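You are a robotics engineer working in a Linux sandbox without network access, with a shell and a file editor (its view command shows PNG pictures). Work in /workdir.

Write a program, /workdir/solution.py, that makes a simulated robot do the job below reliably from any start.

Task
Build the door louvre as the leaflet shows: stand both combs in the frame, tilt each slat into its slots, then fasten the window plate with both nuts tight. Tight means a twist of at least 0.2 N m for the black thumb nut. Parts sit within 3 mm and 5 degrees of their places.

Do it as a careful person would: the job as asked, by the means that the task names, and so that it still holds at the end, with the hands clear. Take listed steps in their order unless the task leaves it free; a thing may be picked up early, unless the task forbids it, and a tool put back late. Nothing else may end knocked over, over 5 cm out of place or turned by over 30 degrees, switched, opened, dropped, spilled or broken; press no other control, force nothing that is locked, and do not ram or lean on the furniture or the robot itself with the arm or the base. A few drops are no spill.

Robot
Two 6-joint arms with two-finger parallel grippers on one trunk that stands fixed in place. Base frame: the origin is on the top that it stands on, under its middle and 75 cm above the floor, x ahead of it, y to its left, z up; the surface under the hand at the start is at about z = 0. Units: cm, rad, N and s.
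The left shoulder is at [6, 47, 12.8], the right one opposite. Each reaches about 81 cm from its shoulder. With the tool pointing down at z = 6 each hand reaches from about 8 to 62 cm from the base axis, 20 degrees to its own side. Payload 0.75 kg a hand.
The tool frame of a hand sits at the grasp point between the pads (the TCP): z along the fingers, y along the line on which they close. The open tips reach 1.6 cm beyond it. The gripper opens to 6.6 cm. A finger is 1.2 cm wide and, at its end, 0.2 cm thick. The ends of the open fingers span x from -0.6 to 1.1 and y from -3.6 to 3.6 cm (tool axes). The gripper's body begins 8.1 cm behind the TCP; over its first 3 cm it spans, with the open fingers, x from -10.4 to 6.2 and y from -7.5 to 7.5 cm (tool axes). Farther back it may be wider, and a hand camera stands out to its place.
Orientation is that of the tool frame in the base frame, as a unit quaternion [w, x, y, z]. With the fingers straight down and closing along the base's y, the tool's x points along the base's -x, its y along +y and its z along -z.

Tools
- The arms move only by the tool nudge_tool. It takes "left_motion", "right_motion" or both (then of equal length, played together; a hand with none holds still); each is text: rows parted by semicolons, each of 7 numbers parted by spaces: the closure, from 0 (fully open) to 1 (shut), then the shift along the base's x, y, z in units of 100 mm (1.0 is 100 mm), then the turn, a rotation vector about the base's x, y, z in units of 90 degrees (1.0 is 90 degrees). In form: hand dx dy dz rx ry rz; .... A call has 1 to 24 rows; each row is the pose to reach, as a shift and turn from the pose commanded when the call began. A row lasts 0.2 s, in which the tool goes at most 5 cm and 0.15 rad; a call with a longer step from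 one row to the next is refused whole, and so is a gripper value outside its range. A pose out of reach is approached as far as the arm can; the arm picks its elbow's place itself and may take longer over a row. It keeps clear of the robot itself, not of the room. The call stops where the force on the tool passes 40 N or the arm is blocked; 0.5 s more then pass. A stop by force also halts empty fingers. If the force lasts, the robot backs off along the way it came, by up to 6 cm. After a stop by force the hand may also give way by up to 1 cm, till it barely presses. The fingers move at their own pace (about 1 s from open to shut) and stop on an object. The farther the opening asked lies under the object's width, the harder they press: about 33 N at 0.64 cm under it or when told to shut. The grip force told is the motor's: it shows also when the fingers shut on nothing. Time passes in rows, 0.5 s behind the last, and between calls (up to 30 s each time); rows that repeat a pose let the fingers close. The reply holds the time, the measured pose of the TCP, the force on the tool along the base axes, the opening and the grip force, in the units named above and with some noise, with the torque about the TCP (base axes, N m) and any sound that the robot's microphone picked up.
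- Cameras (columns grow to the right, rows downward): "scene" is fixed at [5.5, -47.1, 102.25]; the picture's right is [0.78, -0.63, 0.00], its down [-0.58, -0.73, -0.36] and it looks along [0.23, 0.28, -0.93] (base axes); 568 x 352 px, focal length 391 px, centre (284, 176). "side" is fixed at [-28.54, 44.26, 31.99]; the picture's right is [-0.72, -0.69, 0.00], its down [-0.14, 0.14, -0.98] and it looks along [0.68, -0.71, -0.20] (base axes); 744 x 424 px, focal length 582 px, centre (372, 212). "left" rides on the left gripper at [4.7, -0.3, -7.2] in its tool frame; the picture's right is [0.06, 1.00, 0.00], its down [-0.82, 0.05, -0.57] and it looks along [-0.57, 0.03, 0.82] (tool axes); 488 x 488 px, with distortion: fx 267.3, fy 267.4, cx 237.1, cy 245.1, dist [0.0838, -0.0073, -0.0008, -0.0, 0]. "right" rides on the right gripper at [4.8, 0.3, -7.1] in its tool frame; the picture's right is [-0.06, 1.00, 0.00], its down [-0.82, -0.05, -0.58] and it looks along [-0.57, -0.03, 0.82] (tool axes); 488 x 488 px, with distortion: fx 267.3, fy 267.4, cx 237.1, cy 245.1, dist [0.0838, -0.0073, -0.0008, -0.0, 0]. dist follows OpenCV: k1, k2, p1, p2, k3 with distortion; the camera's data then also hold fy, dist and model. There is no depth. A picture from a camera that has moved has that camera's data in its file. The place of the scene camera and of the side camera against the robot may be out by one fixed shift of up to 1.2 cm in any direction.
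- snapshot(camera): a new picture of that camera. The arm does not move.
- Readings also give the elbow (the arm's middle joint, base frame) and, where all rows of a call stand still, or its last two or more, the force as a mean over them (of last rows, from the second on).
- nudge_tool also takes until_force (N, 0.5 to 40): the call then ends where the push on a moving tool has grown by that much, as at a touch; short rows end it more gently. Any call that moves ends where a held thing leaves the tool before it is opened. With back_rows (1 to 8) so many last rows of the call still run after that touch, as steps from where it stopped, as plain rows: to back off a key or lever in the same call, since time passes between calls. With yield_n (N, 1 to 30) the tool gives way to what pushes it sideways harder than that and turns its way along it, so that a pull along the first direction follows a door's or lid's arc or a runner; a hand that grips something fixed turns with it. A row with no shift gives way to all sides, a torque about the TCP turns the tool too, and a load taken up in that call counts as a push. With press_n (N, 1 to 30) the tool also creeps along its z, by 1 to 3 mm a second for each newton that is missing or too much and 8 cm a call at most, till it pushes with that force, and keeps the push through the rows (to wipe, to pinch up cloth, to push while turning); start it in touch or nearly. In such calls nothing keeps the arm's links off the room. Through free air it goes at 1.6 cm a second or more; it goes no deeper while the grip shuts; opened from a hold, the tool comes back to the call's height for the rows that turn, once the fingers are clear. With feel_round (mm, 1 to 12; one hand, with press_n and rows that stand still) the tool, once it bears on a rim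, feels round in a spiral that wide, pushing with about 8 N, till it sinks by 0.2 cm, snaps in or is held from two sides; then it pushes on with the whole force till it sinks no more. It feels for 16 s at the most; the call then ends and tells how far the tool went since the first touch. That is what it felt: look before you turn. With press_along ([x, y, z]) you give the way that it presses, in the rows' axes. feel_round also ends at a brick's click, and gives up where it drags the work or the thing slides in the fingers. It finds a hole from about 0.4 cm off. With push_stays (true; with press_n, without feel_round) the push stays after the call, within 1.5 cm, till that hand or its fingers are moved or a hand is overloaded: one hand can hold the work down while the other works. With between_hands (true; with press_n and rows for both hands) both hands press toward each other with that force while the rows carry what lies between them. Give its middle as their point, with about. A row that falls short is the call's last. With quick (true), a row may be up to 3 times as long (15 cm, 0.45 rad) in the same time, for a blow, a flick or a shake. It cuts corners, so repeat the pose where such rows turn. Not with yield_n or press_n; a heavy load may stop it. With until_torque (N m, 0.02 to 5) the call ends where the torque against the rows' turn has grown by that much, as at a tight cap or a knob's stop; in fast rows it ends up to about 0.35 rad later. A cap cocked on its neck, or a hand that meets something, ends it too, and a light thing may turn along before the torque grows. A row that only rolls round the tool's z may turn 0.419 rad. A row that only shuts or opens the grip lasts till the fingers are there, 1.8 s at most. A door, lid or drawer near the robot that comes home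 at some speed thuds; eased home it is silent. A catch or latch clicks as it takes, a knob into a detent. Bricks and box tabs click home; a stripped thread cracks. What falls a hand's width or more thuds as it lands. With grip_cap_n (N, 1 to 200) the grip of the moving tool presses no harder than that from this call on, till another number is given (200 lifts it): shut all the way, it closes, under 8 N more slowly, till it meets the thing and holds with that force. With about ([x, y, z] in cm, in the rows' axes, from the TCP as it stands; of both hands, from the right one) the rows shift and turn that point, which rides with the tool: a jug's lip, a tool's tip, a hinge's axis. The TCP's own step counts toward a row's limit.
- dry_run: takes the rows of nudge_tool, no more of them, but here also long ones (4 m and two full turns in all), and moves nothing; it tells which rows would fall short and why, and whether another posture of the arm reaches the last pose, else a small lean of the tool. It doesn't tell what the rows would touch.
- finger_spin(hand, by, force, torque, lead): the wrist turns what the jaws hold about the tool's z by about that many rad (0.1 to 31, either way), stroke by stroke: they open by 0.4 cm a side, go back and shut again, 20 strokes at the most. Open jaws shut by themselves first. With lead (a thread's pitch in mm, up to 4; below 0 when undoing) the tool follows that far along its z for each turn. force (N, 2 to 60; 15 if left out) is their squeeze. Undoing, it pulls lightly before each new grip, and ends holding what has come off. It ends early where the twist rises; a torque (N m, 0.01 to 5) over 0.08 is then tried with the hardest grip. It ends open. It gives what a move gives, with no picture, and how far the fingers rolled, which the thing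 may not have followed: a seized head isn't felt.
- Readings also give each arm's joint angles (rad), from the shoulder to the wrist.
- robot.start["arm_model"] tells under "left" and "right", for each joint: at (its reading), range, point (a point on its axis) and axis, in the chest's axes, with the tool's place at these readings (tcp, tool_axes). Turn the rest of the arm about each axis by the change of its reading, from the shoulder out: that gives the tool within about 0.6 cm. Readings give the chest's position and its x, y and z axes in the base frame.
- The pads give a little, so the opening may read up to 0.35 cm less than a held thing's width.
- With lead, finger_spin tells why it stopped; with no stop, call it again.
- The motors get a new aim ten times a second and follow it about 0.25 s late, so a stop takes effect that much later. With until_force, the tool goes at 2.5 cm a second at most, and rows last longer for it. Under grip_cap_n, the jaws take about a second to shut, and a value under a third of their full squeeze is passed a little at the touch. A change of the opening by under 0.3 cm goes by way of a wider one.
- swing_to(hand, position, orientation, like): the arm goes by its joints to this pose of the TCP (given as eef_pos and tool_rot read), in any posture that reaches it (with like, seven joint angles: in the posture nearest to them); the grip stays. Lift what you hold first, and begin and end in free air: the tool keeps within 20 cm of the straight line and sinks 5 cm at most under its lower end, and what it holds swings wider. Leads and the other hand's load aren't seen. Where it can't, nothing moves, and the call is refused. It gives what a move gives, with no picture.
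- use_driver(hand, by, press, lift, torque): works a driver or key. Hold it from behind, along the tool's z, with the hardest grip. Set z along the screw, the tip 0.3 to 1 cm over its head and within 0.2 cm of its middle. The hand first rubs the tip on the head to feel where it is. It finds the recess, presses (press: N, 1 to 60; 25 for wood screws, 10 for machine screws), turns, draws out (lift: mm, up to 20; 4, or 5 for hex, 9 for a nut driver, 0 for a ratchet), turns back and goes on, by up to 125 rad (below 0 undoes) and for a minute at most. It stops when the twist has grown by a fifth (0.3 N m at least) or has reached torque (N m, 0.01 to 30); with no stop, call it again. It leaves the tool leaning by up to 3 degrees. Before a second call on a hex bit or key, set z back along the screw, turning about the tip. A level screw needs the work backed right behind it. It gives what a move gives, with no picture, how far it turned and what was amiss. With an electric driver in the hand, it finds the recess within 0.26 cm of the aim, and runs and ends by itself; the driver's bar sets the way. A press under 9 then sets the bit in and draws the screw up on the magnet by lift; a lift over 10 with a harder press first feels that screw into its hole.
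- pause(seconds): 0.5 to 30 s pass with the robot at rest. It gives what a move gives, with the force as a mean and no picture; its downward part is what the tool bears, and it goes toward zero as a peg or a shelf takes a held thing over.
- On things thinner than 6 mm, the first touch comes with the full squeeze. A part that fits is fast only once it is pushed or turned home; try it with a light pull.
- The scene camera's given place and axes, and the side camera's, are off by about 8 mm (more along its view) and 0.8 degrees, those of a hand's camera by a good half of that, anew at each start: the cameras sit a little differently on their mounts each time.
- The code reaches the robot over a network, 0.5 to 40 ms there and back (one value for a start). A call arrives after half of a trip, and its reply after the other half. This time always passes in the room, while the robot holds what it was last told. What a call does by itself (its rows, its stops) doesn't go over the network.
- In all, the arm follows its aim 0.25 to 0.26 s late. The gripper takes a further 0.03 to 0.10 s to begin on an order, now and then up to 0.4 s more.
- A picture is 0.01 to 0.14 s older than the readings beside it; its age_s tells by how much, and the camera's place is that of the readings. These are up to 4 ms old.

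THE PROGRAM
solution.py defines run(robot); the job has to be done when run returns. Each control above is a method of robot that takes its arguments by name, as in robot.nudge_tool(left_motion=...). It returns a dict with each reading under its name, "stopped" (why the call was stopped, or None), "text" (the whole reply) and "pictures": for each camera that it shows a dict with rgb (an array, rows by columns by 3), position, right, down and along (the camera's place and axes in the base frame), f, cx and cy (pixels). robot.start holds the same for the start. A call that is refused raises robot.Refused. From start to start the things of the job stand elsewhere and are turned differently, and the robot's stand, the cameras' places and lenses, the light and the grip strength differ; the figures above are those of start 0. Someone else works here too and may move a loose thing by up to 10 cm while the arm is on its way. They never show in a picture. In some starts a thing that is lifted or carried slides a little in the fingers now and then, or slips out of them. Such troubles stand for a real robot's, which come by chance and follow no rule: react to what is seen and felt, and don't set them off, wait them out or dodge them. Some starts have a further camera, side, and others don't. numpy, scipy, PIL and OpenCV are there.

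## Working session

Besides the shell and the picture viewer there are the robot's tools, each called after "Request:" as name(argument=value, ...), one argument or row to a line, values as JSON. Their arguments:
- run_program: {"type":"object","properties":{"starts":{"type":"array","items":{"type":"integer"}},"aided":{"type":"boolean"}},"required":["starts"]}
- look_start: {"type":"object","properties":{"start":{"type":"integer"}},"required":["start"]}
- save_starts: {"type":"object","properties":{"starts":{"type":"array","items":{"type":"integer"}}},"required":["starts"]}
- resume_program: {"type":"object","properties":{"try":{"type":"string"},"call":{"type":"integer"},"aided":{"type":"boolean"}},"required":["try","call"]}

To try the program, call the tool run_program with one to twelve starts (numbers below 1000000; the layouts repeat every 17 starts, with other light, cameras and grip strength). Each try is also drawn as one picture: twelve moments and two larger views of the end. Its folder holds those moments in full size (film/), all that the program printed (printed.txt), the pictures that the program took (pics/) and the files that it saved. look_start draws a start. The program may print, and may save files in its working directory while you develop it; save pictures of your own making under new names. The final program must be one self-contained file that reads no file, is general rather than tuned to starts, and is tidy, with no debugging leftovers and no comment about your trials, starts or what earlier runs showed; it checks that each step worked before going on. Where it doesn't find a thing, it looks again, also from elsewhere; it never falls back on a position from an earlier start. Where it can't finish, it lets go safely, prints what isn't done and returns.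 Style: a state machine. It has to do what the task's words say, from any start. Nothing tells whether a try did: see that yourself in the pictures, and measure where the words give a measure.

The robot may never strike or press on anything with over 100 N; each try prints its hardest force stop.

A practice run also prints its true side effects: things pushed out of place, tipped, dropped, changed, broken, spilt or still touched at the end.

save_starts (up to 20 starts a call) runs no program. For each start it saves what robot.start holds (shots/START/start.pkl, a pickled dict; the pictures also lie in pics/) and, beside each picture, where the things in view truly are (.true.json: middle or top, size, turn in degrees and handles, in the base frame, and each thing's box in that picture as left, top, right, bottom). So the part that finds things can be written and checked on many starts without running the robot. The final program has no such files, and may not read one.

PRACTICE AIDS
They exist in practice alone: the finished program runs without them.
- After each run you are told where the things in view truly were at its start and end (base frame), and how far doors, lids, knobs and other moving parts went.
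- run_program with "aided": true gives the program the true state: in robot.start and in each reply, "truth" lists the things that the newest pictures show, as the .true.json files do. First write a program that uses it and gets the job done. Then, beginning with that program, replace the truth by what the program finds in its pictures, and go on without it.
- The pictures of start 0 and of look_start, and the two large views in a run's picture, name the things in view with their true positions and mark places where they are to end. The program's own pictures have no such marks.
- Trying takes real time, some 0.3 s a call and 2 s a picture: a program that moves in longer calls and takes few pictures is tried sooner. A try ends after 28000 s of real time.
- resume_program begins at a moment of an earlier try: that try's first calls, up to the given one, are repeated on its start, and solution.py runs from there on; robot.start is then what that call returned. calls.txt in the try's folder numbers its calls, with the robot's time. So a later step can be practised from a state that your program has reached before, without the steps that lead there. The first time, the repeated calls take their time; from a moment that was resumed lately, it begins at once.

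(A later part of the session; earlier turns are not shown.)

Request:
run_program(
  starts=[70,71,72,73,74,75,76,77],
  aided=true,
)

```text
start 70: the program ran to its end; ended at 863 s after 413 calls; force stops 0; side effects: none; picture: runs/022_start70/film.png
truly, at the start (base frame, cm): comb plate middle [25.0, -24.5, 2.9], turned -90.0 degrees; comb plate middle [36.2, -59.0, 2.9], turned 0.0 degrees; louvre slat middle [43.6, -6.5, 2.8], turned -90.0 degrees; louvre slat middle [29.8, -6.5, 2.8], turned -90.0 degrees; louvre slat middle [43.6, -0.3, 2.8], turned -90.0 degrees; louvre slat middle [29.8, -0.3, 2.8], turned -90.0 degrees; louvre slat middle [43.6, 5.9, 2.8], turned -90.0 degrees; louvre slat middle [29.8, 5.9, 2.8], turned -90.0 degrees; louvre slat middle [43.6, 12.1, 2.8], turned -90.0 degrees; louvre slat middle [29.8, 12.1, 2.8], turned -90.0 degrees; louvre slat middle [31.2, -24.5, 2.8], turned 0.0 degrees; small window plate middle [36.2, -47.3, 2.8], turned 0.0 degrees; black thumb nut middle [20.2, -42.9, 0.8], turned -169.0 degrees; black thumb nut middle [18.0, -18.0, 0.8], turned -65.0 degrees; steel window plate middle [41.0, 53.0, 0.9], turned 0.0 degrees; steel window plate middle [41.0, 53.0, 0.8], turned 0.0 degrees
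truly, at the end (base frame, cm): comb plate middle [47.2, -24.5, 3.8], turned -90.0 degrees; comb plate middle [37.7, -24.5, 3.8], turned -90.0 degrees; louvre slat middle [42.5, -16.2, 4.4], turned -90.0 degrees; louvre slat middle [42.5, -20.5, 4.4], turned -90.0 degrees; louvre slat middle [42.4, -22.7, 4.4], turned -90.0 degrees; louvre slat middle [42.5, -24.8, 4.4], turned 90.0 degrees; louvre slat middle [42.5, -27.0, 4.4], turned -90.0 degrees; louvre slat middle [42.5, -29.1, 4.4], turned 90.0 degrees; louvre slat middle [42.4, -31.3, 4.4], turned -90.0 degrees; louvre slat middle [16.2, -5.8, 0.1], turned -120.0 degrees; louvre slat middle [42.4, -18.4, 4.4], turned -90.0 degrees; small window plate middle [36.2, -47.3, 2.8], turned 0.0 degrees; black thumb nut middle [20.2, -42.9, 0.8], turned -169.0 degrees; black thumb nut middle [18.0, -18.0, 0.8], turned -65.0 degrees; green kitting board middle [36.2, -24.5, 1.4], turned -90.0 degrees; louvre frame middle [42.4, -24.5, 4.3], turned -90.0 degrees
Setback in hand_over: a move was stopped
Setback in hand_over: a move was stopped
Setback in pick: the part is not where it was
Setback in pick: the part is not where it was
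Setback in pick: no hand can take the part as it lies
Setback in search: the slat is nowhere to be seen
Setback in pick: the part is not where it was
Setback in search: the slat is nowhere to be seen
Setback in pick: the part is not where it was
Not done: 1 x slat, 1 x window plate, 2 x thumb nut
END 413 863.4 1936.6949961185455

start 71: the program ran to its end; ended at 615 s after 307 calls; force stops 0; side effects: none; picture: runs/022_start71/film.png
truly, at the start (base frame, cm): comb plate middle [25.0, -24.5, 2.9], turned -90.0 degrees; comb plate middle [36.2, -59.0, 2.9], turned 0.0 degrees; louvre slat middle [43.6, -6.5, 2.8], turned -90.0 degrees; louvre slat middle [29.8, -6.5, 2.8], turned -90.0 degrees; louvre slat middle [43.6, -0.3, 2.8], turned -90.0 degrees; louvre slat middle [29.8, -0.3, 2.8], turned -90.0 degrees; louvre slat middle [43.6, 5.9, 2.8], turned -90.0 degrees; louvre slat middle [29.8, 5.9, 2.8], turned -90.0 degrees; louvre slat middle [43.6, 12.1, 2.8], turned -90.0 degrees; louvre slat middle [29.8, 12.1, 2.8], turned -90.0 degrees; louvre slat middle [31.2, -24.5, 2.8], turned 0.0 degrees; small window plate middle [36.2, -47.3, 2.8], turned 0.0 degrees; black thumb nut middle [16.8, -16.3, 0.8], turned -49.0 degrees; black thumb nut middle [30.3, -14.7, 2.0], turned 68.0 degrees; louvre frame middle [42.4, -24.5, 4.3], turned -90.0 degrees; green kitting board middle [36.2, -24.5, 1.4], turned -90.0 degrees
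truly, at the end (base frame, cm): comb plate middle [47.2, -24.5, 3.8], turned -90.0 degrees; comb plate middle [37.7, -24.5, 3.8], turned -90.0 degrees; louvre slat middle [42.5, -16.2, 4.4], turned 90.0 degrees; louvre slat middle [42.5, -20.5, 4.4], turned -90.0 degrees; louvre slat middle [42.5, -22.7, 4.4], turned 90.0 degrees; louvre slat middle [25.8, -2.6, 1.3], turned -108.0 degrees; louvre slat middle [43.6, 5.9, 2.8], turned -90.0 degrees; louvre slat middle [29.8, 5.9, 2.8], turned -90.0 degrees; louvre slat middle [43.6, 12.1, 2.8], turned -90.0 degrees; louvre slat middle [29.8, 12.1, 2.8], turned -90.0 degrees; louvre slat middle [42.4, -18.4, 4.4], turned 90.0 degrees; small window plate middle [36.2, -47.3, 2.8], turned 0.0 degrees; black thumb nut middle [16.8, -16.3, 0.8], turned -49.0 degrees; black thumb nut middle [30.3, -14.7, 2.0], turned 68.0 degrees; green kitting board middle [36.2, -24.5, 1.4], turned -90.0 degrees; louvre frame middle [42.4, -24.5, 4.3], turned -90.0 degrees
INJECT slat right pick at [34.1 -6.8  9.1] w 0.0
Setback in relay: a move was stopped
INJECT slat left pick at [22.9 -8.8 10.8] w 0.0
Setback in hand_over: a move was stopped
INJECT slat left pick at [21.8 -3.9  8.6] w 0.0
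Setback in hand_over: a move was stopped
Setback in pick: the fingers did not close on the part
Setback in pick: no hand can take the part as it lies
Setback in pick: no hand can take the part as it lies
Setback in pick: no hand can take the part as it lies
Setback in search: the slat is nowhere to be seen
Setback in pick: the fingers did not close on the part
Setback in pick: no hand can take the part as it lies
Setback in pick: the fingers did not close on the part
Not done: 5 x slat, 1 x window plate, 2 x thumb nut
END 307 615.4 1455.5177266597748

start 72: the program ran to its end; ended at 952 s after 556 calls; force stops 0; side effects: none; picture: runs/022_start72/film.png
truly, at the start (base frame, cm): comb plate middle [25.0, -24.5, 2.9], turned -90.0 degrees; comb plate middle [36.2, -59.0, 2.9], turned 0.0 degrees; louvre slat middle [43.6, -6.5, 2.8], turned -90.0 degrees; louvre slat middle [29.8, -6.5, 2.8], turned -90.0 degrees; louvre slat middle [43.6, -0.3, 2.8], turned -90.0 degrees; louvre slat middle [29.8, -0.3, 2.8], turned -90.0 degrees; louvre slat middle [43.6, 5.9, 2.8], turned -90.0 degrees; louvre slat middle [29.8, 5.9, 2.8], turned -90.0 degrees; louvre slat middle [43.6, 12.1, 2.8], turned -90.0 degrees; louvre slat middle [29.8, 12.1, 2.8], turned -90.0 degrees; louvre slat middle [31.2, -24.5, 2.8], turned 0.0 degrees; small window plate middle [36.2, -47.3, 2.8], turned 0.0 degrees; black thumb nut middle [20.3, 0.1, 0.8], turned -83.0 degrees; black thumb nut middle [31.9, -15.1, 2.0], turned 167.0 degrees; louvre frame middle [42.4, -24.5, 4.3], turned -90.0 degrees; green kitting board middle [36.2, -24.5, 1.4], turned -90.0 degrees
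truly, at the end (base frame, cm): comb plate middle [47.1, -24.6, 3.8], turned -90.0 degrees; comb plate middle [37.5, -24.5, 3.8], turned -90.0 degrees; louvre slat middle [42.2, -16.3, 4.4], turned 90.0 degrees; louvre slat middle [42.4, -20.6, 4.4], turned -90.0 degrees; louvre slat middle [42.4, -22.8, 4.4], turned -90.0 degrees; louvre slat middle [42.3, -24.9, 4.4], turned 90.0 degrees; louvre slat middle [42.3, -27.1, 4.4], turned -90.0 degrees; louvre slat middle [42.2, -29.2, 4.4], turned 90.0 degrees; louvre slat middle [42.3, -31.4, 4.4], turned -90.0 degrees; louvre slat middle [42.3, -33.5, 4.4], turned 90.0 degrees; louvre slat middle [42.3, -18.5, 4.4], turned -90.0 degrees; small window plate middle [42.4, -24.6, 6.1], turned 90.0 degrees; black thumb nut middle [42.3, -36.4, 6.9], turned -104.0 degrees; black thumb nut middle [42.3, -12.8, 6.9], turned 127.0 degrees; green kitting board middle [36.2, -24.5, 1.4], turned -90.0 degrees; louvre frame middle [42.3, -24.6, 4.3], turned -90.0 degrees
INJECT comb right pick at [ 36.4 -59.1   9.1] w 0.0
Setback in relay: a move was stopped
INJECT slat right pick at [ 26.5 -11.3  13.4] w 0.0
Setback in relay: a move was stopped
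INJECT slat right pick at [ 22.  -10.7  12.7] w 0.0
Setback in relay: a move was stopped
INJECT slat left pick at [34.3 -2.5  8.2] w 0.0
Setback in hand_over: a move was stopped
INJECT window plate right pick at [ 39.  -44.    9.4] w 0.0
Setback in lay: a move was stopped
INJECT thumb nut right pick at [ 42.4 -12.8  10.5] w 0.0
Setback in thread: a move was stopped
Setback in check: the part is not in its seat
INJECT thumb nut right pick at [ 41.6 -26.    9.9] w 0.0
Setback in thread: a move was stopped
The louvre is built and both nuts are tight.
END 556 952.2 2277.5831387043

start 73: the program ran to its end; ended at 616 s after 269 calls; force stops 0; side effects: none; picture: runs/022_start73/film.png
truly, at the start (base frame, cm): comb plate middle [25.0, -24.5, 2.9], turned -90.0 degrees; comb plate middle [36.2, -59.0, 2.9], turned 0.0 degrees; louvre slat middle [43.6, -6.5, 2.8], turned -90.0 degrees; louvre slat middle [29.8, -6.5, 2.8], turned -90.0 degrees; louvre slat middle [43.6, -0.3, 2.8], turned -90.0 degrees; louvre slat middle [29.8, -0.3, 2.8], turned -90.0 degrees; louvre slat middle [43.6, 5.9, 2.8], turned -90.0 degrees; louvre slat middle [29.8, 5.9, 2.8], turned -90.0 degrees; louvre slat middle [43.6, 12.1, 2.8], turned -90.0 degrees; louvre slat middle [29.8, 12.1, 2.8], turned -90.0 degrees; louvre slat middle [31.2, -24.5, 2.8], turned 0.0 degrees; small window plate middle [36.2, -47.3, 2.8], turned 0.0 degrees; black thumb nut middle [17.0, -23.6, 0.8], turned -37.0 degrees; black thumb nut middle [16.9, -34.7, 0.8], turned 91.0 degrees; louvre frame middle [42.4, -24.5, 4.3], turned -90.0 degrees; green kitting board middle [36.2, -24.5, 1.4], turned -90.0 degrees
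truly, at the end (base frame, cm): comb plate middle [47.1, -24.5, 3.8], turned -90.0 degrees; comb plate middle [37.6, -24.5, 3.8], turned -90.0 degrees; louvre slat middle [42.3, -16.3, 4.4], turned -90.0 degrees; louvre slat middle [18.3, -11.6, 0.1], turned -26.0 degrees; louvre slat middle [43.6, -0.3, 2.8], turned -90.0 degrees; louvre slat middle [29.8, -0.3, 2.8], turned -90.0 degrees; louvre slat middle [43.6, 5.9, 2.8], turned -90.0 degrees; louvre slat middle [29.8, 5.9, 2.8], turned -90.0 degrees; louvre slat middle [43.6, 12.1, 2.8], turned -90.0 degrees; louvre slat middle [29.8, 12.1, 2.8], turned -90.0 degrees; louvre slat middle [42.4, -18.4, 4.4], turned -90.0 degrees; small window plate middle [36.2, -47.3, 2.8], turned 0.0 degrees; black thumb nut middle [17.0, -23.6, 0.8], turned -37.0 degrees; black thumb nut middle [16.9, -34.7, 0.8], turned 91.0 degrees; green kitting board middle [36.2, -24.5, 1.4], turned -90.0 degrees; louvre frame middle [42.4, -24.5, 4.3], turned -90.0 degrees
INJECT comb right pick at [ 36.2 -56.9   9. ] w 0.0
Setback in relay: a move was stopped
INJECT slat right pick at [24.3 -7.6 15.7] w 0.0
Setback in relay: a move was stopped
INJECT slat left pick at [17.4 -9.1  8. ] w 0.0
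Setback in hand_over: a move was stopped
Setback in pick: the part is not where it was
Setback in pick: the fingers did not close on the part
Setback in pick: the part is not where it was
Setback in pick: no hand can take the part as it lies
Setback in pick: no hand can take the part as it lies
Setback in pick: no hand can take the part as it lies
Setback in pick: the part is not where it was
Setback in pick: no hand can take the part as it lies
Setback in pick: no hand can take the part as it lies
Not done: 7 x slat, 1 x window plate, 2 x thumb nut
END 269 616.2 1486.1042037010193

start 74: the program ran to its end; ended at 787 s after 309 calls; force stops 0; side effects: none; picture: runs/022_start74/film.png
truly, at the start (base frame, cm): comb plate middle [25.0, -24.5, 2.9], turned -90.0 degrees; comb plate middle [36.2, -59.0, 2.9], turned 0.0 degrees; louvre slat middle [43.6, -6.5, 2.8], turned -90.0 degrees; louvre slat middle [29.8, -6.5, 2.8], turned -90.0 degrees; louvre slat middle [43.6, -0.3, 2.8], turned -90.0 degrees; louvre slat middle [29.8, -0.3, 2.8], turned -90.0 degrees; louvre slat middle [43.6, 5.9, 2.8], turned -90.0 degrees; louvre slat middle [29.8, 5.9, 2.8], turned -90.0 degrees; louvre slat middle [43.6, 12.1, 2.8], turned -90.0 degrees; louvre slat middle [29.8, 12.1, 2.8], turned -90.0 degrees; louvre slat middle [31.2, -24.5, 2.8], turned 0.0 degrees; small window plate middle [36.2, -47.3, 2.8], turned 0.0 degrees; black thumb nut middle [14.9, -24.3, 0.8], turned 153.0 degrees; black thumb nut middle [17.2, -34.9, 0.8], turned -26.0 degrees; louvre frame middle [42.4, -24.5, 4.3], turned -90.0 degrees; green kitting board middle [36.2, -24.5, 1.4], turned -90.0 degrees
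truly, at the end (base frame, cm): comb plate middle [47.2, -24.4, 3.8], turned -90.0 degrees; comb plate middle [37.6, -24.4, 3.8], turned -90.0 degrees; louvre slat middle [42.5, -16.2, 4.4], turned -90.0 degrees; louvre slat middle [28.4, -11.5, 3.0], turned 179.0 degrees; louvre slat middle [43.6, -0.3, 2.8], turned -90.0 degrees; louvre slat middle [29.8, -0.3, 2.8], turned -90.0 degrees; louvre slat middle [43.6, 5.9, 2.8], turned -90.0 degrees; louvre slat middle [29.8, 5.9, 2.8], turned -90.0 degrees; louvre slat middle [43.6, 12.1, 2.8], turned -90.0 degrees; louvre slat middle [29.8, 12.1, 2.8], turned -90.0 degrees; louvre slat middle [42.5, -18.4, 4.4], turned -90.0 degrees; small window plate middle [36.2, -47.3, 2.8], turned 0.0 degrees; black thumb nut middle [14.9, -24.3, 0.8], turned 153.0 degrees; black thumb nut middle [17.2, -34.9, 0.8], turned -26.0 degrees; green kitting board middle [36.2, -24.5, 1.4], turned -90.0 degrees; louvre frame middle [42.4, -24.5, 4.3], turned -90.0 degrees
INJECT comb right pick at [ 31.2 -21.4  12.7] w 0.0
Setback in relay: a move was stopped
INJECT slat right hand_over at [ 28.8 -11.4  13.4] w 0.0
Setback in slot: a move was stopped
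Setback in pick: no hand can take the part as it lies
Setback in pick: no hand can take the part as it lies
Setback in pick: no hand can take the part as it lies
Setback in search: the slat is nowhere to be seen
Setback in search: the slat is nowhere to be seen
Setback in pick: no hand can take the part as it lies
Setback in search: the slat is nowhere to be seen
Not done: 7 x slat, 1 x window plate, 2 x thumb nut
END 309 786.6 1903.8677711486816

start 75: the program ran to its end; ended at 791 s after 235 calls; force stops 0; side effects: none; picture: runs/022_start75/film.png
truly, at the start (base frame, cm): comb plate middle [25.0, -24.5, 2.9], turned -90.0 degrees; comb plate middle [36.2, -59.0, 2.9], turned 0.0 degrees; louvre slat middle [43.6, -6.5, 2.8], turned -90.0 degrees; louvre slat middle [29.8, -6.5, 2.8], turned -90.0 degrees; louvre slat middle [43.6, -0.3, 2.8], turned -90.0 degrees; louvre slat middle [29.8, -0.3, 2.8], turned -90.0 degrees; louvre slat middle [43.6, 5.9, 2.8], turned -90.0 degrees; louvre slat middle [29.8, 5.9, 2.8], turned -90.0 degrees; louvre slat middle [43.6, 12.1, 2.8], turned -90.0 degrees; louvre slat middle [29.8, 12.1, 2.8], turned -90.0 degrees; louvre slat middle [31.2, -24.5, 2.8], turned 0.0 degrees; small window plate middle [36.2, -47.3, 2.8], turned 0.0 degrees; black thumb nut middle [17.9, -9.2, 0.8], turned -99.0 degrees; black thumb nut middle [31.2, -34.5, 2.0], turned -90.0 degrees; louvre frame middle [42.4, -24.5, 4.3], turned -90.0 degrees; green kitting board middle [36.2, -24.5, 1.4], turned -90.0 degrees
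truly, at the end (base frame, cm): comb plate middle [47.2, -24.5, 3.8], turned -90.0 degrees; comb plate middle [36.1, -22.2, 3.8], turned -77.0 degrees; louvre slat middle [43.6, -6.5, 2.8], turned -90.0 degrees; louvre slat middle [29.8, -6.5, 2.8], turned -90.0 degrees; louvre slat middle [43.6, -0.3, 2.8], turned -90.0 degrees; louvre slat middle [29.8, -0.3, 2.8], turned -90.0 degrees; louvre slat middle [43.6, 5.9, 2.8], turned -90.0 degrees; louvre slat middle [29.8, 5.9, 2.8], turned -90.0 degrees; louvre slat middle [43.6, 12.1, 2.8], turned -90.0 degrees; louvre slat middle [29.8, 12.1, 2.8], turned -90.0 degrees; louvre slat middle [31.2, -24.5, 2.8], turned 0.0 degrees; small window plate middle [36.2, -47.3, 2.8], turned 0.0 degrees; black thumb nut middle [17.9, -9.2, 0.8], turned -99.0 degrees; black thumb nut middle [31.2, -34.5, 2.0], turned -90.0 degrees; green kitting board middle [36.2, -24.5, 1.4], turned -90.0 degrees; louvre frame middle [42.4, -24.5, 4.3], turned -90.0 degrees
INJECT comb right hand_over at [ 37.6 -24.4  12.1] w 0.0
Setback in stand: a move was stopped
Setback in search: the comb is nowhere to be seen
Setback in search: the comb is nowhere to be seen
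Setback in search: the comb is nowhere to be seen
Setback in search: the comb is nowhere to be seen
Setback in search: the comb is nowhere to be seen
Not done: 1 x comb, 9 x slat, 1 x window plate, 2 x thumb nut
END 235 791.0 1824.6410810947418

start 76: the program ran to its end; ended at 450 s after 189 calls; force stops 0; side effects: none; picture: runs/022_start76/film.png
truly, at the start (base frame, cm): comb plate middle [25.0, -24.5, 2.9], turned -90.0 degrees; comb plate middle [36.2, -59.0, 2.9], turned 0.0 degrees; louvre slat middle [43.6, -6.5, 2.8], turned -90.0 degrees; louvre slat middle [29.8, -6.5, 2.8], turned -90.0 degrees; louvre slat middle [43.6, -0.3, 2.8], turned -90.0 degrees; louvre slat middle [29.8, -0.3, 2.8], turned -90.0 degrees; louvre slat middle [43.6, 5.9, 2.8], turned -90.0 degrees; louvre slat middle [29.8, 5.9, 2.8], turned -90.0 degrees; louvre slat middle [43.6, 12.1, 2.8], turned -90.0 degrees; louvre slat middle [29.8, 12.1, 2.8], turned -90.0 degrees; louvre slat middle [31.2, -24.5, 2.8], turned 0.0 degrees; small window plate middle [36.2, -47.3, 2.8], turned 0.0 degrees; black thumb nut middle [20.2, 3.4, 1.3], turned -95.0 degrees; black thumb nut middle [17.9, -14.8, 0.8], turned -140.0 degrees; louvre frame middle [42.4, -24.5, 4.3], turned -90.0 degrees; green kitting board middle [36.2, -24.5, 1.4], turned -90.0 degrees
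truly, at the end (base frame, cm): comb plate middle [47.1, -24.6, 3.8], turned -90.0 degrees; comb plate middle [37.7, -24.5, 3.8], turned -90.0 degrees; louvre slat middle [21.1, -2.6, 1.0], turned -1.0 degrees; louvre slat middle [29.5, -6.5, 2.8], turned -91.0 degrees; louvre slat middle [43.6, -0.3, 2.8], turned -90.0 degrees; louvre slat middle [29.6, -0.3, 2.8], turned -91.0 degrees; louvre slat middle [43.6, 5.9, 2.8], turned -90.0 degrees; louvre slat middle [29.8, 5.9, 2.8], turned -90.0 degrees; louvre slat middle [43.6, 12.1, 2.8], turned -90.0 degrees; louvre slat middle [29.8, 12.1, 2.8], turned -90.0 degrees; louvre slat middle [31.2, -24.5, 2.8], turned 0.0 degrees; small window plate middle [36.2, -47.3, 2.8], turned 0.0 degrees; black thumb nut middle [20.0, 3.5, 1.3], turned -99.0 degrees; black thumb nut middle [17.9, -14.8, 0.8], turned -140.0 degrees; green kitting board middle [36.2, -24.5, 1.4], turned -90.0 degrees; louvre frame middle [42.4, -24.5, 4.3], turned -90.0 degrees
INJECT comb right pick at [ 36.2 -59.    9. ] w 0.0
Setback in relay: a move was stopped
INJECT slat right pick at [ 25.5 -11.1  15.1] w 0.0
Setback in relay: a move was stopped
Setback in pick: no hand can take the part as it lies
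Setback in pick: the part is not where it was
Setback in pick: no hand can take the part as it lies
Setback in pick: no hand can take the part as it lies
Setback in pick: no hand can take the part as it lies
Setback in pick: the part is not where it was
Setback in search: the slat is nowhere to be seen
Setback in pick: no hand can take the part as it lies
Not done: 9 x slat, 1 x window plate, 2 x thumb nut
END 189 449.6 1067.1997928619385

start 77: the program ran to its end; ended at 895 s after 335 calls; force stops 0; side effects: none; picture: runs/022_start77/film.png
truly, at the start (base frame, cm): comb plate middle [25.0, -24.5, 2.9], turned -90.0 degrees; comb plate middle [36.2, -59.0, 2.9], turned 0.0 degrees; louvre slat middle [43.6, -6.5, 2.8], turned -90.0 degrees; louvre slat middle [29.8, -6.5, 2.8], turned -90.0 degrees; louvre slat middle [43.6, -0.3, 2.8], turned -90.0 degrees; louvre slat middle [29.8, -0.3, 2.8], turned -90.0 degrees; louvre slat middle [43.6, 5.9, 2.8], turned -90.0 degrees; louvre slat middle [29.8, 5.9, 2.8], turned -90.0 degrees; louvre slat middle [43.6, 12.1, 2.8], turned -90.0 degrees; louvre slat middle [29.8, 12.1, 2.8], turned -90.0 degrees; louvre slat middle [31.2, -24.5, 2.8], turned 0.0 degrees; small window plate middle [36.2, -47.3, 2.8], turned 0.0 degrees; black thumb nut middle [19.3, -39.7, 0.8], turned 124.0 degrees; black thumb nut middle [18.9, -21.5, 0.8], turned -104.0 degrees; steel window plate middle [41.0, 53.0, 0.9], turned 0.0 degrees; steel window plate middle [41.0, 53.0, 0.8], turned 0.0 degrees
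truly, at the end (base frame, cm): comb plate middle [47.2, -24.5, 3.8], turned -90.0 degrees; comb plate middle [37.7, -24.5, 3.8], turned -90.0 degrees; louvre slat middle [42.5, -16.2, 4.4], turned -90.0 degrees; louvre slat middle [29.8, -6.5, 2.8], turned -90.0 degrees; louvre slat middle [43.6, -0.3, 2.8], turned -90.0 degrees; louvre slat middle [29.8, -0.3, 2.8], turned -90.0 degrees; louvre slat middle [43.6, 5.9, 2.8], turned -90.0 degrees; louvre slat middle [29.8, 5.9, 2.8], turned -90.0 degrees; louvre slat middle [43.6, 12.1, 2.8], turned -90.0 degrees; louvre slat middle [29.8, 12.1, 2.8], turned -90.0 degrees; louvre slat middle [25.4, -11.7, 3.0], turned -177.0 degrees; small window plate middle [36.2, -47.3, 2.8], turned 0.0 degrees; black thumb nut middle [19.3, -39.7, 0.8], turned 124.0 degrees; black thumb nut middle [18.9, -21.5, 0.8], turned -104.0 degrees; green kitting board middle [36.2, -24.5, 1.4], turned -90.0 degrees; louvre frame middle [42.4, -24.5, 4.3], turned -90.0 degrees
INJECT comb right pick at [ 14.8 -13.5  14.4] w 0.0
Setback in relay: a move was stopped
INJECT comb right pick at [ 32.3 -28.   11.6] w 0.0
Setback in relay: a move was stopped
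INJECT slat right pick at [23.9 -7.7 16.3] w 0.0
Setback in relay: a move was stopped
Setback in pick: a move was stopped
INJECT slat right hand_over at [ 30.5 -10.8  13.5] w 0.0
Setback in slot: a move was stopped
Setback in search: the slat is nowhere to be seen
Setback in search: the slat is nowhere to be seen
Setback in search: the slat is nowhere to be seen
Setback in pick: no hand can take the part as it lies
Setback in pick: no hand can take the part as it lies
Setback in search: the slat is nowhere to be seen
Not done: 8 x slat, 1 x window plate, 2 x thumb nut
END 335 894.8 2060.325192928314
```

```bash
cd /workdir; for s in 70 71; do echo ---- $s; grep -n "Setback\|SAYS\|find \|^== search\|INJECT\| grip " runs/022_start$s/log.txt | awk '/Setback in hand_over/{n++} n>='$((s==70?1:3)) | cut -c1-190 | grep -v "grip .*w [0-9]\.[1-9]" | head -70; done
```

```text
---- 70
291:Setback in hand_over: a move was stopped
297:== search call 147 t 226 real 474 steps left 10
301:           find    ['1.00 [20.9 -8.7  1.3] 9', '1.00 [20.9 -8.7  1. ] 11', '1.00 [20.9 -8.7  1.3] 9', '1.00 [20.9 -8.7  1.1] 11']
306:           find    ['0.98 [20.9 -8.7  1. ] 12', '0.98 [20.9 -8.7  1. ] 12', '0.98 [20.9 -8.7  1. ] 12', '0.46 [21.  -8.9  0.2] 0']
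384: 192 306.6 grip  r [ 0.06  0.08 -0.04  0.14 -0.11 -0.23] F [1.1 1.7 0.9] w 0.09
433: 214 338.0 grip  r [ 0.12  0.03 -0.08  0.24 -0.26 -0.1 ] F [0.  0.8 2.1] w 0.08
482: 237 374.3 grip  r [ 0.   -0.01 -0.08 -0.12 -0.   -0.02] F [-0.3  1.3  0.5] w 0.09
483: 238 375.2 grip  l [ 0.04  0.   -0.   -0.    0.08  0.08] F [ 1.1 -0.2  0.3] w 5.04
531: 259 404.4 grip  r [ 0.03 -0.07 -0.08 -0.21  0.12 -0.15] F [-0.6  0.6  0.5] w 0.08
580: 282 441.2 grip  r [ 0.02  0.03 -0.1  -0.14  0.    0.21] F [-0.5  0.6  1. ] w 0.09
620:  SAYS 300 nudge_tool stopped in row 14 (left hand): the held thing left the tool; the commanded pose is now the measured one | stopped= stopped in row 14 (left hand): the held thing lef
623:Setback in hand_over: a move was stopped
627: 303 469.9 grip  r [ 0.   -0.   -0.01 -0.   -0.   -0.  ] F [1.4 1.9 1.5] w 2.02
629:== search call 304 t 471 real 1042 steps left 4
633:           find    ['0.42 [ 24.8 -23.7   2.2] 9', '0.35 [16.3 -5.7  0.2] 0', '0.32 [16.3 -5.7 -0.2] 4', '0.32 [ 24.7 -23.5   2.9] 0']
637:           find    ['0.43 [16.3 -5.7  0.2] 0', '0.36 [16.4 -5.7 -0.2] 5', '0.09 [23.6 -5.9  0.2] 0', '-0.05 [23.6 -5.8  0.2] 1']
641:           find    ['-0.36 [30.1 13.4  1.4] 0', '-0.38 [30.1 13.3  1.5] 0', '-0.39 [28.5  9.3  1.2] 5']
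645:           find    ['0.50 [ 24.3 -24.7   3.1] 14', '0.39 [ 25.  -25.    1.4] 0', '0.31 [ 24.2 -24.7   2.9] 0', '0.28 [ 47.3 -19.3   6.3] 0']
649:           find    ['0.81 [ 24.6 -24.4   2.9] 0', '0.77 [ 24.6 -24.5   2.9] 0', '0.54 [ 24.5 -24.    1.4] 0', '0.53 [ 49.6 -19.5   6.3] 0']
654:           find    ['-0.04 [ 24.3 -24.6   2.9] 0', '-0.08 [ 27.9 -25.9   2.7] 5', '-0.17 [ 25.5 -24.6   1.5] 1', '-0.23 [ 25.5 -25.8   1.4] 1']
656:Setback in pick: the part is not where it was
658:== search call 318 t 508 real 1146 steps left 4
662:           find    ['0.39 [ 48.1 -16.6   6.3] 0', '0.32 [ 49.4 -16.3   7.6] 8', '0.28 [ 48.7 -16.8   6.3] 0', '0.15 [23.5  5.1  0.3] 1']
666:           find    ['0.25 [23.5 10.7  0.2] 0', '0.20 [26.1 12.5  2.9] 0', '0.16 [26.4 12.4  2.9] 5', '0.12 [23.1  9.9  1.4] 0']
670:           find    ['0.47 [ 45.4 -14.4   8.7] 38', '0.47 [ 49.9 -15.8   6.3] 0', '0.43 [ 50.  -15.8   6.2] 1', '0.13 [ 42.3 -15.3   6.3] 0']
674:           find    ['0.59 [ 24.7 -24.6   2.6] 13', '0.53 [ 11.9 -41.    0.2] 0', '0.52 [ 12.  -41.    0.2] 3', '0.42 [ 25.  -25.1   1.4] 0']
678:           find    ['0.78 [ 24.6 -24.6   2.9] 0', '0.74 [ 24.6 -24.6   2.8] 1', '0.44 [ 24.5 -25.1   1.4] 0', '0.38 [ 24.5 -25.1   1.3] 1']
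683:           find    ['0.18 [ 14.5 -46.7   0.4] 3', '0.17 [ 14.4 -46.6   0.2] 0', '0.03 [ 28.  -23.5   2.7] 1', '-0.01 [ 24.4 -24.4   2.9] 0']
685:Setback in pick: the part is not where it was
687:== search call 330 t 557 real 1276 steps left 4
691:           find    ['0.66 [ 49.5 -17.3   6.8] 19', '0.54 [ 24.8 -23.5   2.9] 0', '0.54 [ 24.8 -23.7   2.8] 19', '0.40 [ 48.2 -16.6   6.3] 0']
693:Setback in pick: no hand can take the part as it lies
695:== search call 332 t 566 real 1299 steps left 4
699:           find    ['0.50 [ 24.9 -23.6   2.6] 19', '0.50 [23.5  9.5  1.4] 6', '0.44 [ 24.8 -23.5   2.9] 0', '0.40 [23.4  9.7  1.4] 0']
703:           find    ['0.42 [16.2 -5.7  0.2] 0', '0.38 [16.3 -5.7 -0.1] 5', '0.08 [23.5 -5.8  0.2] 0', '-0.01 [23.5 -5.8  0.3] 1']
707:           find    ['0.59 [31.4 18.   0.6] 14', '0.53 [31.  17.9  0.2] 0', '0.24 [32.6 12.3  2.9] 0', '0.11 [32.6 12.5  3.1] 12']
711:           find    ['0.52 [ 24.3 -24.6   3.2] 14', '0.44 [ 25.  -25.    1.4] 0', '0.30 [ 24.2 -24.7   2.9] 0', '0.22 [ 25.5 -25.1   1.3] 2']
715:           find    ['0.76 [ 24.6 -24.4   2.9] 0', '0.75 [ 24.6 -24.5   3. ] 0', '0.41 [ 49.9 -19.5   6.3] 0', '0.36 [ 49.2 -22.5   7.4] 27']
719:           find    ['-0.03 [47.9 -4.7  2.9] 0', '-0.04 [48.5 -5.8  1.7] 4', '-0.07 [48.8 -5.1  1.4] 0', '-0.13 [44.4 12.4  3.1] 13']
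723:           find    ['0.23 [26.  14.1  2.9] 0', '0.22 [26.  14.1  2.9] 0', '0.15 [26.  14.1  2.8] 1', '0.15 [25.9 14.1  2.9] 1']
727:           find    ['0.20 [43.6 21.5  0.2] 0', '0.16 [42.2 17.7  1.9] 12', '0.16 [44.5 17.9  1.1] 2', '0.11 [38.2 17.6  1.6] 12']
731:           find    ['0.25 [ 43.6 -23.5   6.3] 0', '0.22 [ 43.6 -23.5   6.3] 0', '0.17 [ 43.6 -21.6   6.3] 0', '0.15 [ 43.6 -25.6   6.3] 0']
735:           find    ['0.14 [44.9 17.8  1.4] 0', '-0.04 [49.2 10.   0.2] 0', '-0.07 [48.9 10.2  1.4] 0', '-0.27 [49.3 10.1  0.1] 2']
739:           find    ['0.17 [ 14.3 -47.    0.2] 0', '0.05 [ 23.4 -59.6   0.2] 0', '-0.01 [ 23.4 -59.7   0.2] 0', '-0.10 [ 19.7 -49.8   0.2] 0']
743:           find    ['0.52 [ 36.2 -58.5   3.1] 15', '0.48 [ 35.9 -58.3   3.4] 16', '0.44 [ 36.6 -59.4   1.2] 9', '0.40 [ 35.9 -59.5   1.2] 9']
747:           find    ['0.15 [ 44.4 -46.4   2.7] 2', '-0.00 [ 48.2 -51.1   2.9] 0', '-0.03 [ 44.4 -46.4   2.9] 0', '-0.07 [ 44.4 -48.7   2.9] 0']
751:           find    ['0.39 [ 35.  -59.7   3.1] 9', '0.27 [ 34.7 -59.7   2.9] 0', '0.23 [ 26.9 -62.7   0.2] 0', '0.19 [ 26.9 -62.7   0.2] 0']
755:           find    ['0.37 [ 36.3 -59.4   2.6] 9', '0.34 [ 36.1 -59.4   2.9] 0', '-0.28 [ 34.5 -62.9   2.9] 0', '-0.28 [ 35.8 -62.9   2.9] 0']
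759:           find    ['0.22 [ 45.7 -62.7   0.2] 0', '0.05 [ 45.7 -62.8   0.2] 2', '-0.05 [ 45.3 -62.9   1.4] 0', '-0.09 [ 45.1 -63.    1.7] 5']
760:Setback in search: the slat is nowhere to be seen
762:== search call 364 t 684 real 1592 steps left 4
766:           find    ['0.55 [ 49.2 -16.5   7. ] 19', '0.54 [ 24.7 -23.5   2.6] 19', '0.39 [ 24.8 -23.4   2.9] 0', '0.35 [16.2 -5.8  0.2] 0']
770:           find    ['0.37 [23.1  9.9  1.4] 0', '0.37 [24.8 10.   1.5] 2', '0.34 [23.6  9.9  1.7] 3', '0.32 [24.9  9.9  1.4] 0']
774:           find    ['0.68 [35.7 16.8  1.9] 9', '0.53 [35.9 17.   1.4] 0', '0.34 [38.1 17.8  0.2] 0', '0.30 [38.1 17.8  0.1] 0']
779:           find    ['0.53 [38.2 17.2  1.4] 0', '0.37 [40.6 17.2  2.2] 4', '0.35 [38.1 17.2  3. ] 7', '0.34 [38.3 17.2  3. ] 7']
781:Setback in pick: the part is not where it was
783:== search call 372 t 715 real 1662 steps left 4
787:           find    ['0.54 [ 24.7 -23.7   2.5] 10', '0.40 [16.2 -5.7  0.2] 0', '0.33 [16.3 -5.7 -0.2] 4', '0.29 [ 24.7 -23.5   2.9] 0']
791:           find    ['0.48 [16.2 -5.7  0.2] 0', '0.43 [16.3 -5.7 -0.2] 4', '0.07 [23.5 -5.9  0.2] 0', '-0.01 [23.4 -5.8  0.3] 1']
795:           find    ['0.44 [31.  17.8  0.2] 1', '-0.22 [30.6 12.2  2.9] 0', '-0.28 [30.6 12.3  3.2] 12', '-0.33 [30.4 13.3  1.4] 0']
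799:           find    ['0.50 [ 24.4 -24.6   3.1] 14', '0.48 [ 25.5 -25.1   1. ] 8', '0.32 [ 25.1 -25.    1.4] 0', '0.23 [ 47.4 -19.4   6.3] 0']
803:           find    ['0.53 [ 24.5 -24.4   2.9] 0', '0.52 [ 49.7 -19.3   6.3] 0', '0.50 [ 24.5 -24.4   2.9] 0', '0.43 [ 49.6 -19.4   6.1] 10']
807:           find    ['0.43 [46.1 13.8  2.9] 47', '-0.03 [47.8 -4.7  2.9] 0', '-0.06 [47.9 -4.7  2.8] 2', '-0.07 [48.8 -5.1  1.4] 0']
811:           find    ['0.25 [23.4 10.3  0.2] 0', '0.20 [23.4 10.3  0.2] 0', '0.16 [22.9 10.4  1.4] 0', '0.16 [25.9 14.1  2.9] 0']
815:           find    ['0.36 [40.  17.5  1.4] 0', '0.30 [37.5 17.5  1.4] 0', '0.26 [37.6 17.5  1.6] 1', '0.11 [42.2 17.5  1.4] 0']
819:           find    ['0.26 [ 43.6 -23.6   6.3] 0', '0.19 [ 43.6 -25.6   6.3] 0', '0.18 [ 43.6 -21.5   6.3] 0', '0.10 [ 43.6 -21.6   6.3] 0']
823:           find    ['0.20 [49.3 10.1  0.2] 0', '0.10 [44.9 17.8  1.4] 0', '0.08 [49.3 10.1  0.2] 2', '0.03 [45.1 17.9  2.1] 3']
827:           find    ['0.05 [ 23.4 -59.6   0.2] 0', '-0.01 [ 23.4 -59.6   0.2] 0', '-0.09 [ 19.7 -49.6   0.2] 0', '-0.16 [ 19.6 -49.6   1.4] 0']
831:           find    ['0.60 [ 36.  -58.6   2.7] 13', '0.37 [ 35.8 -59.4   1.2] 9', '0.33 [ 36.3 -59.3   1.5] 10', '0.27 [ 36.  -58.8   2.9] 0']
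835:           find    ['0.10 [ 48.3 -44.4   2.9] 0', '0.03 [ 48.3 -51.5   2.9] 0', '0.01 [ 48.  -51.5   3.5] 13', '-0.03 [ 44.5 -45.9   2.9] 0']
---- 71
```

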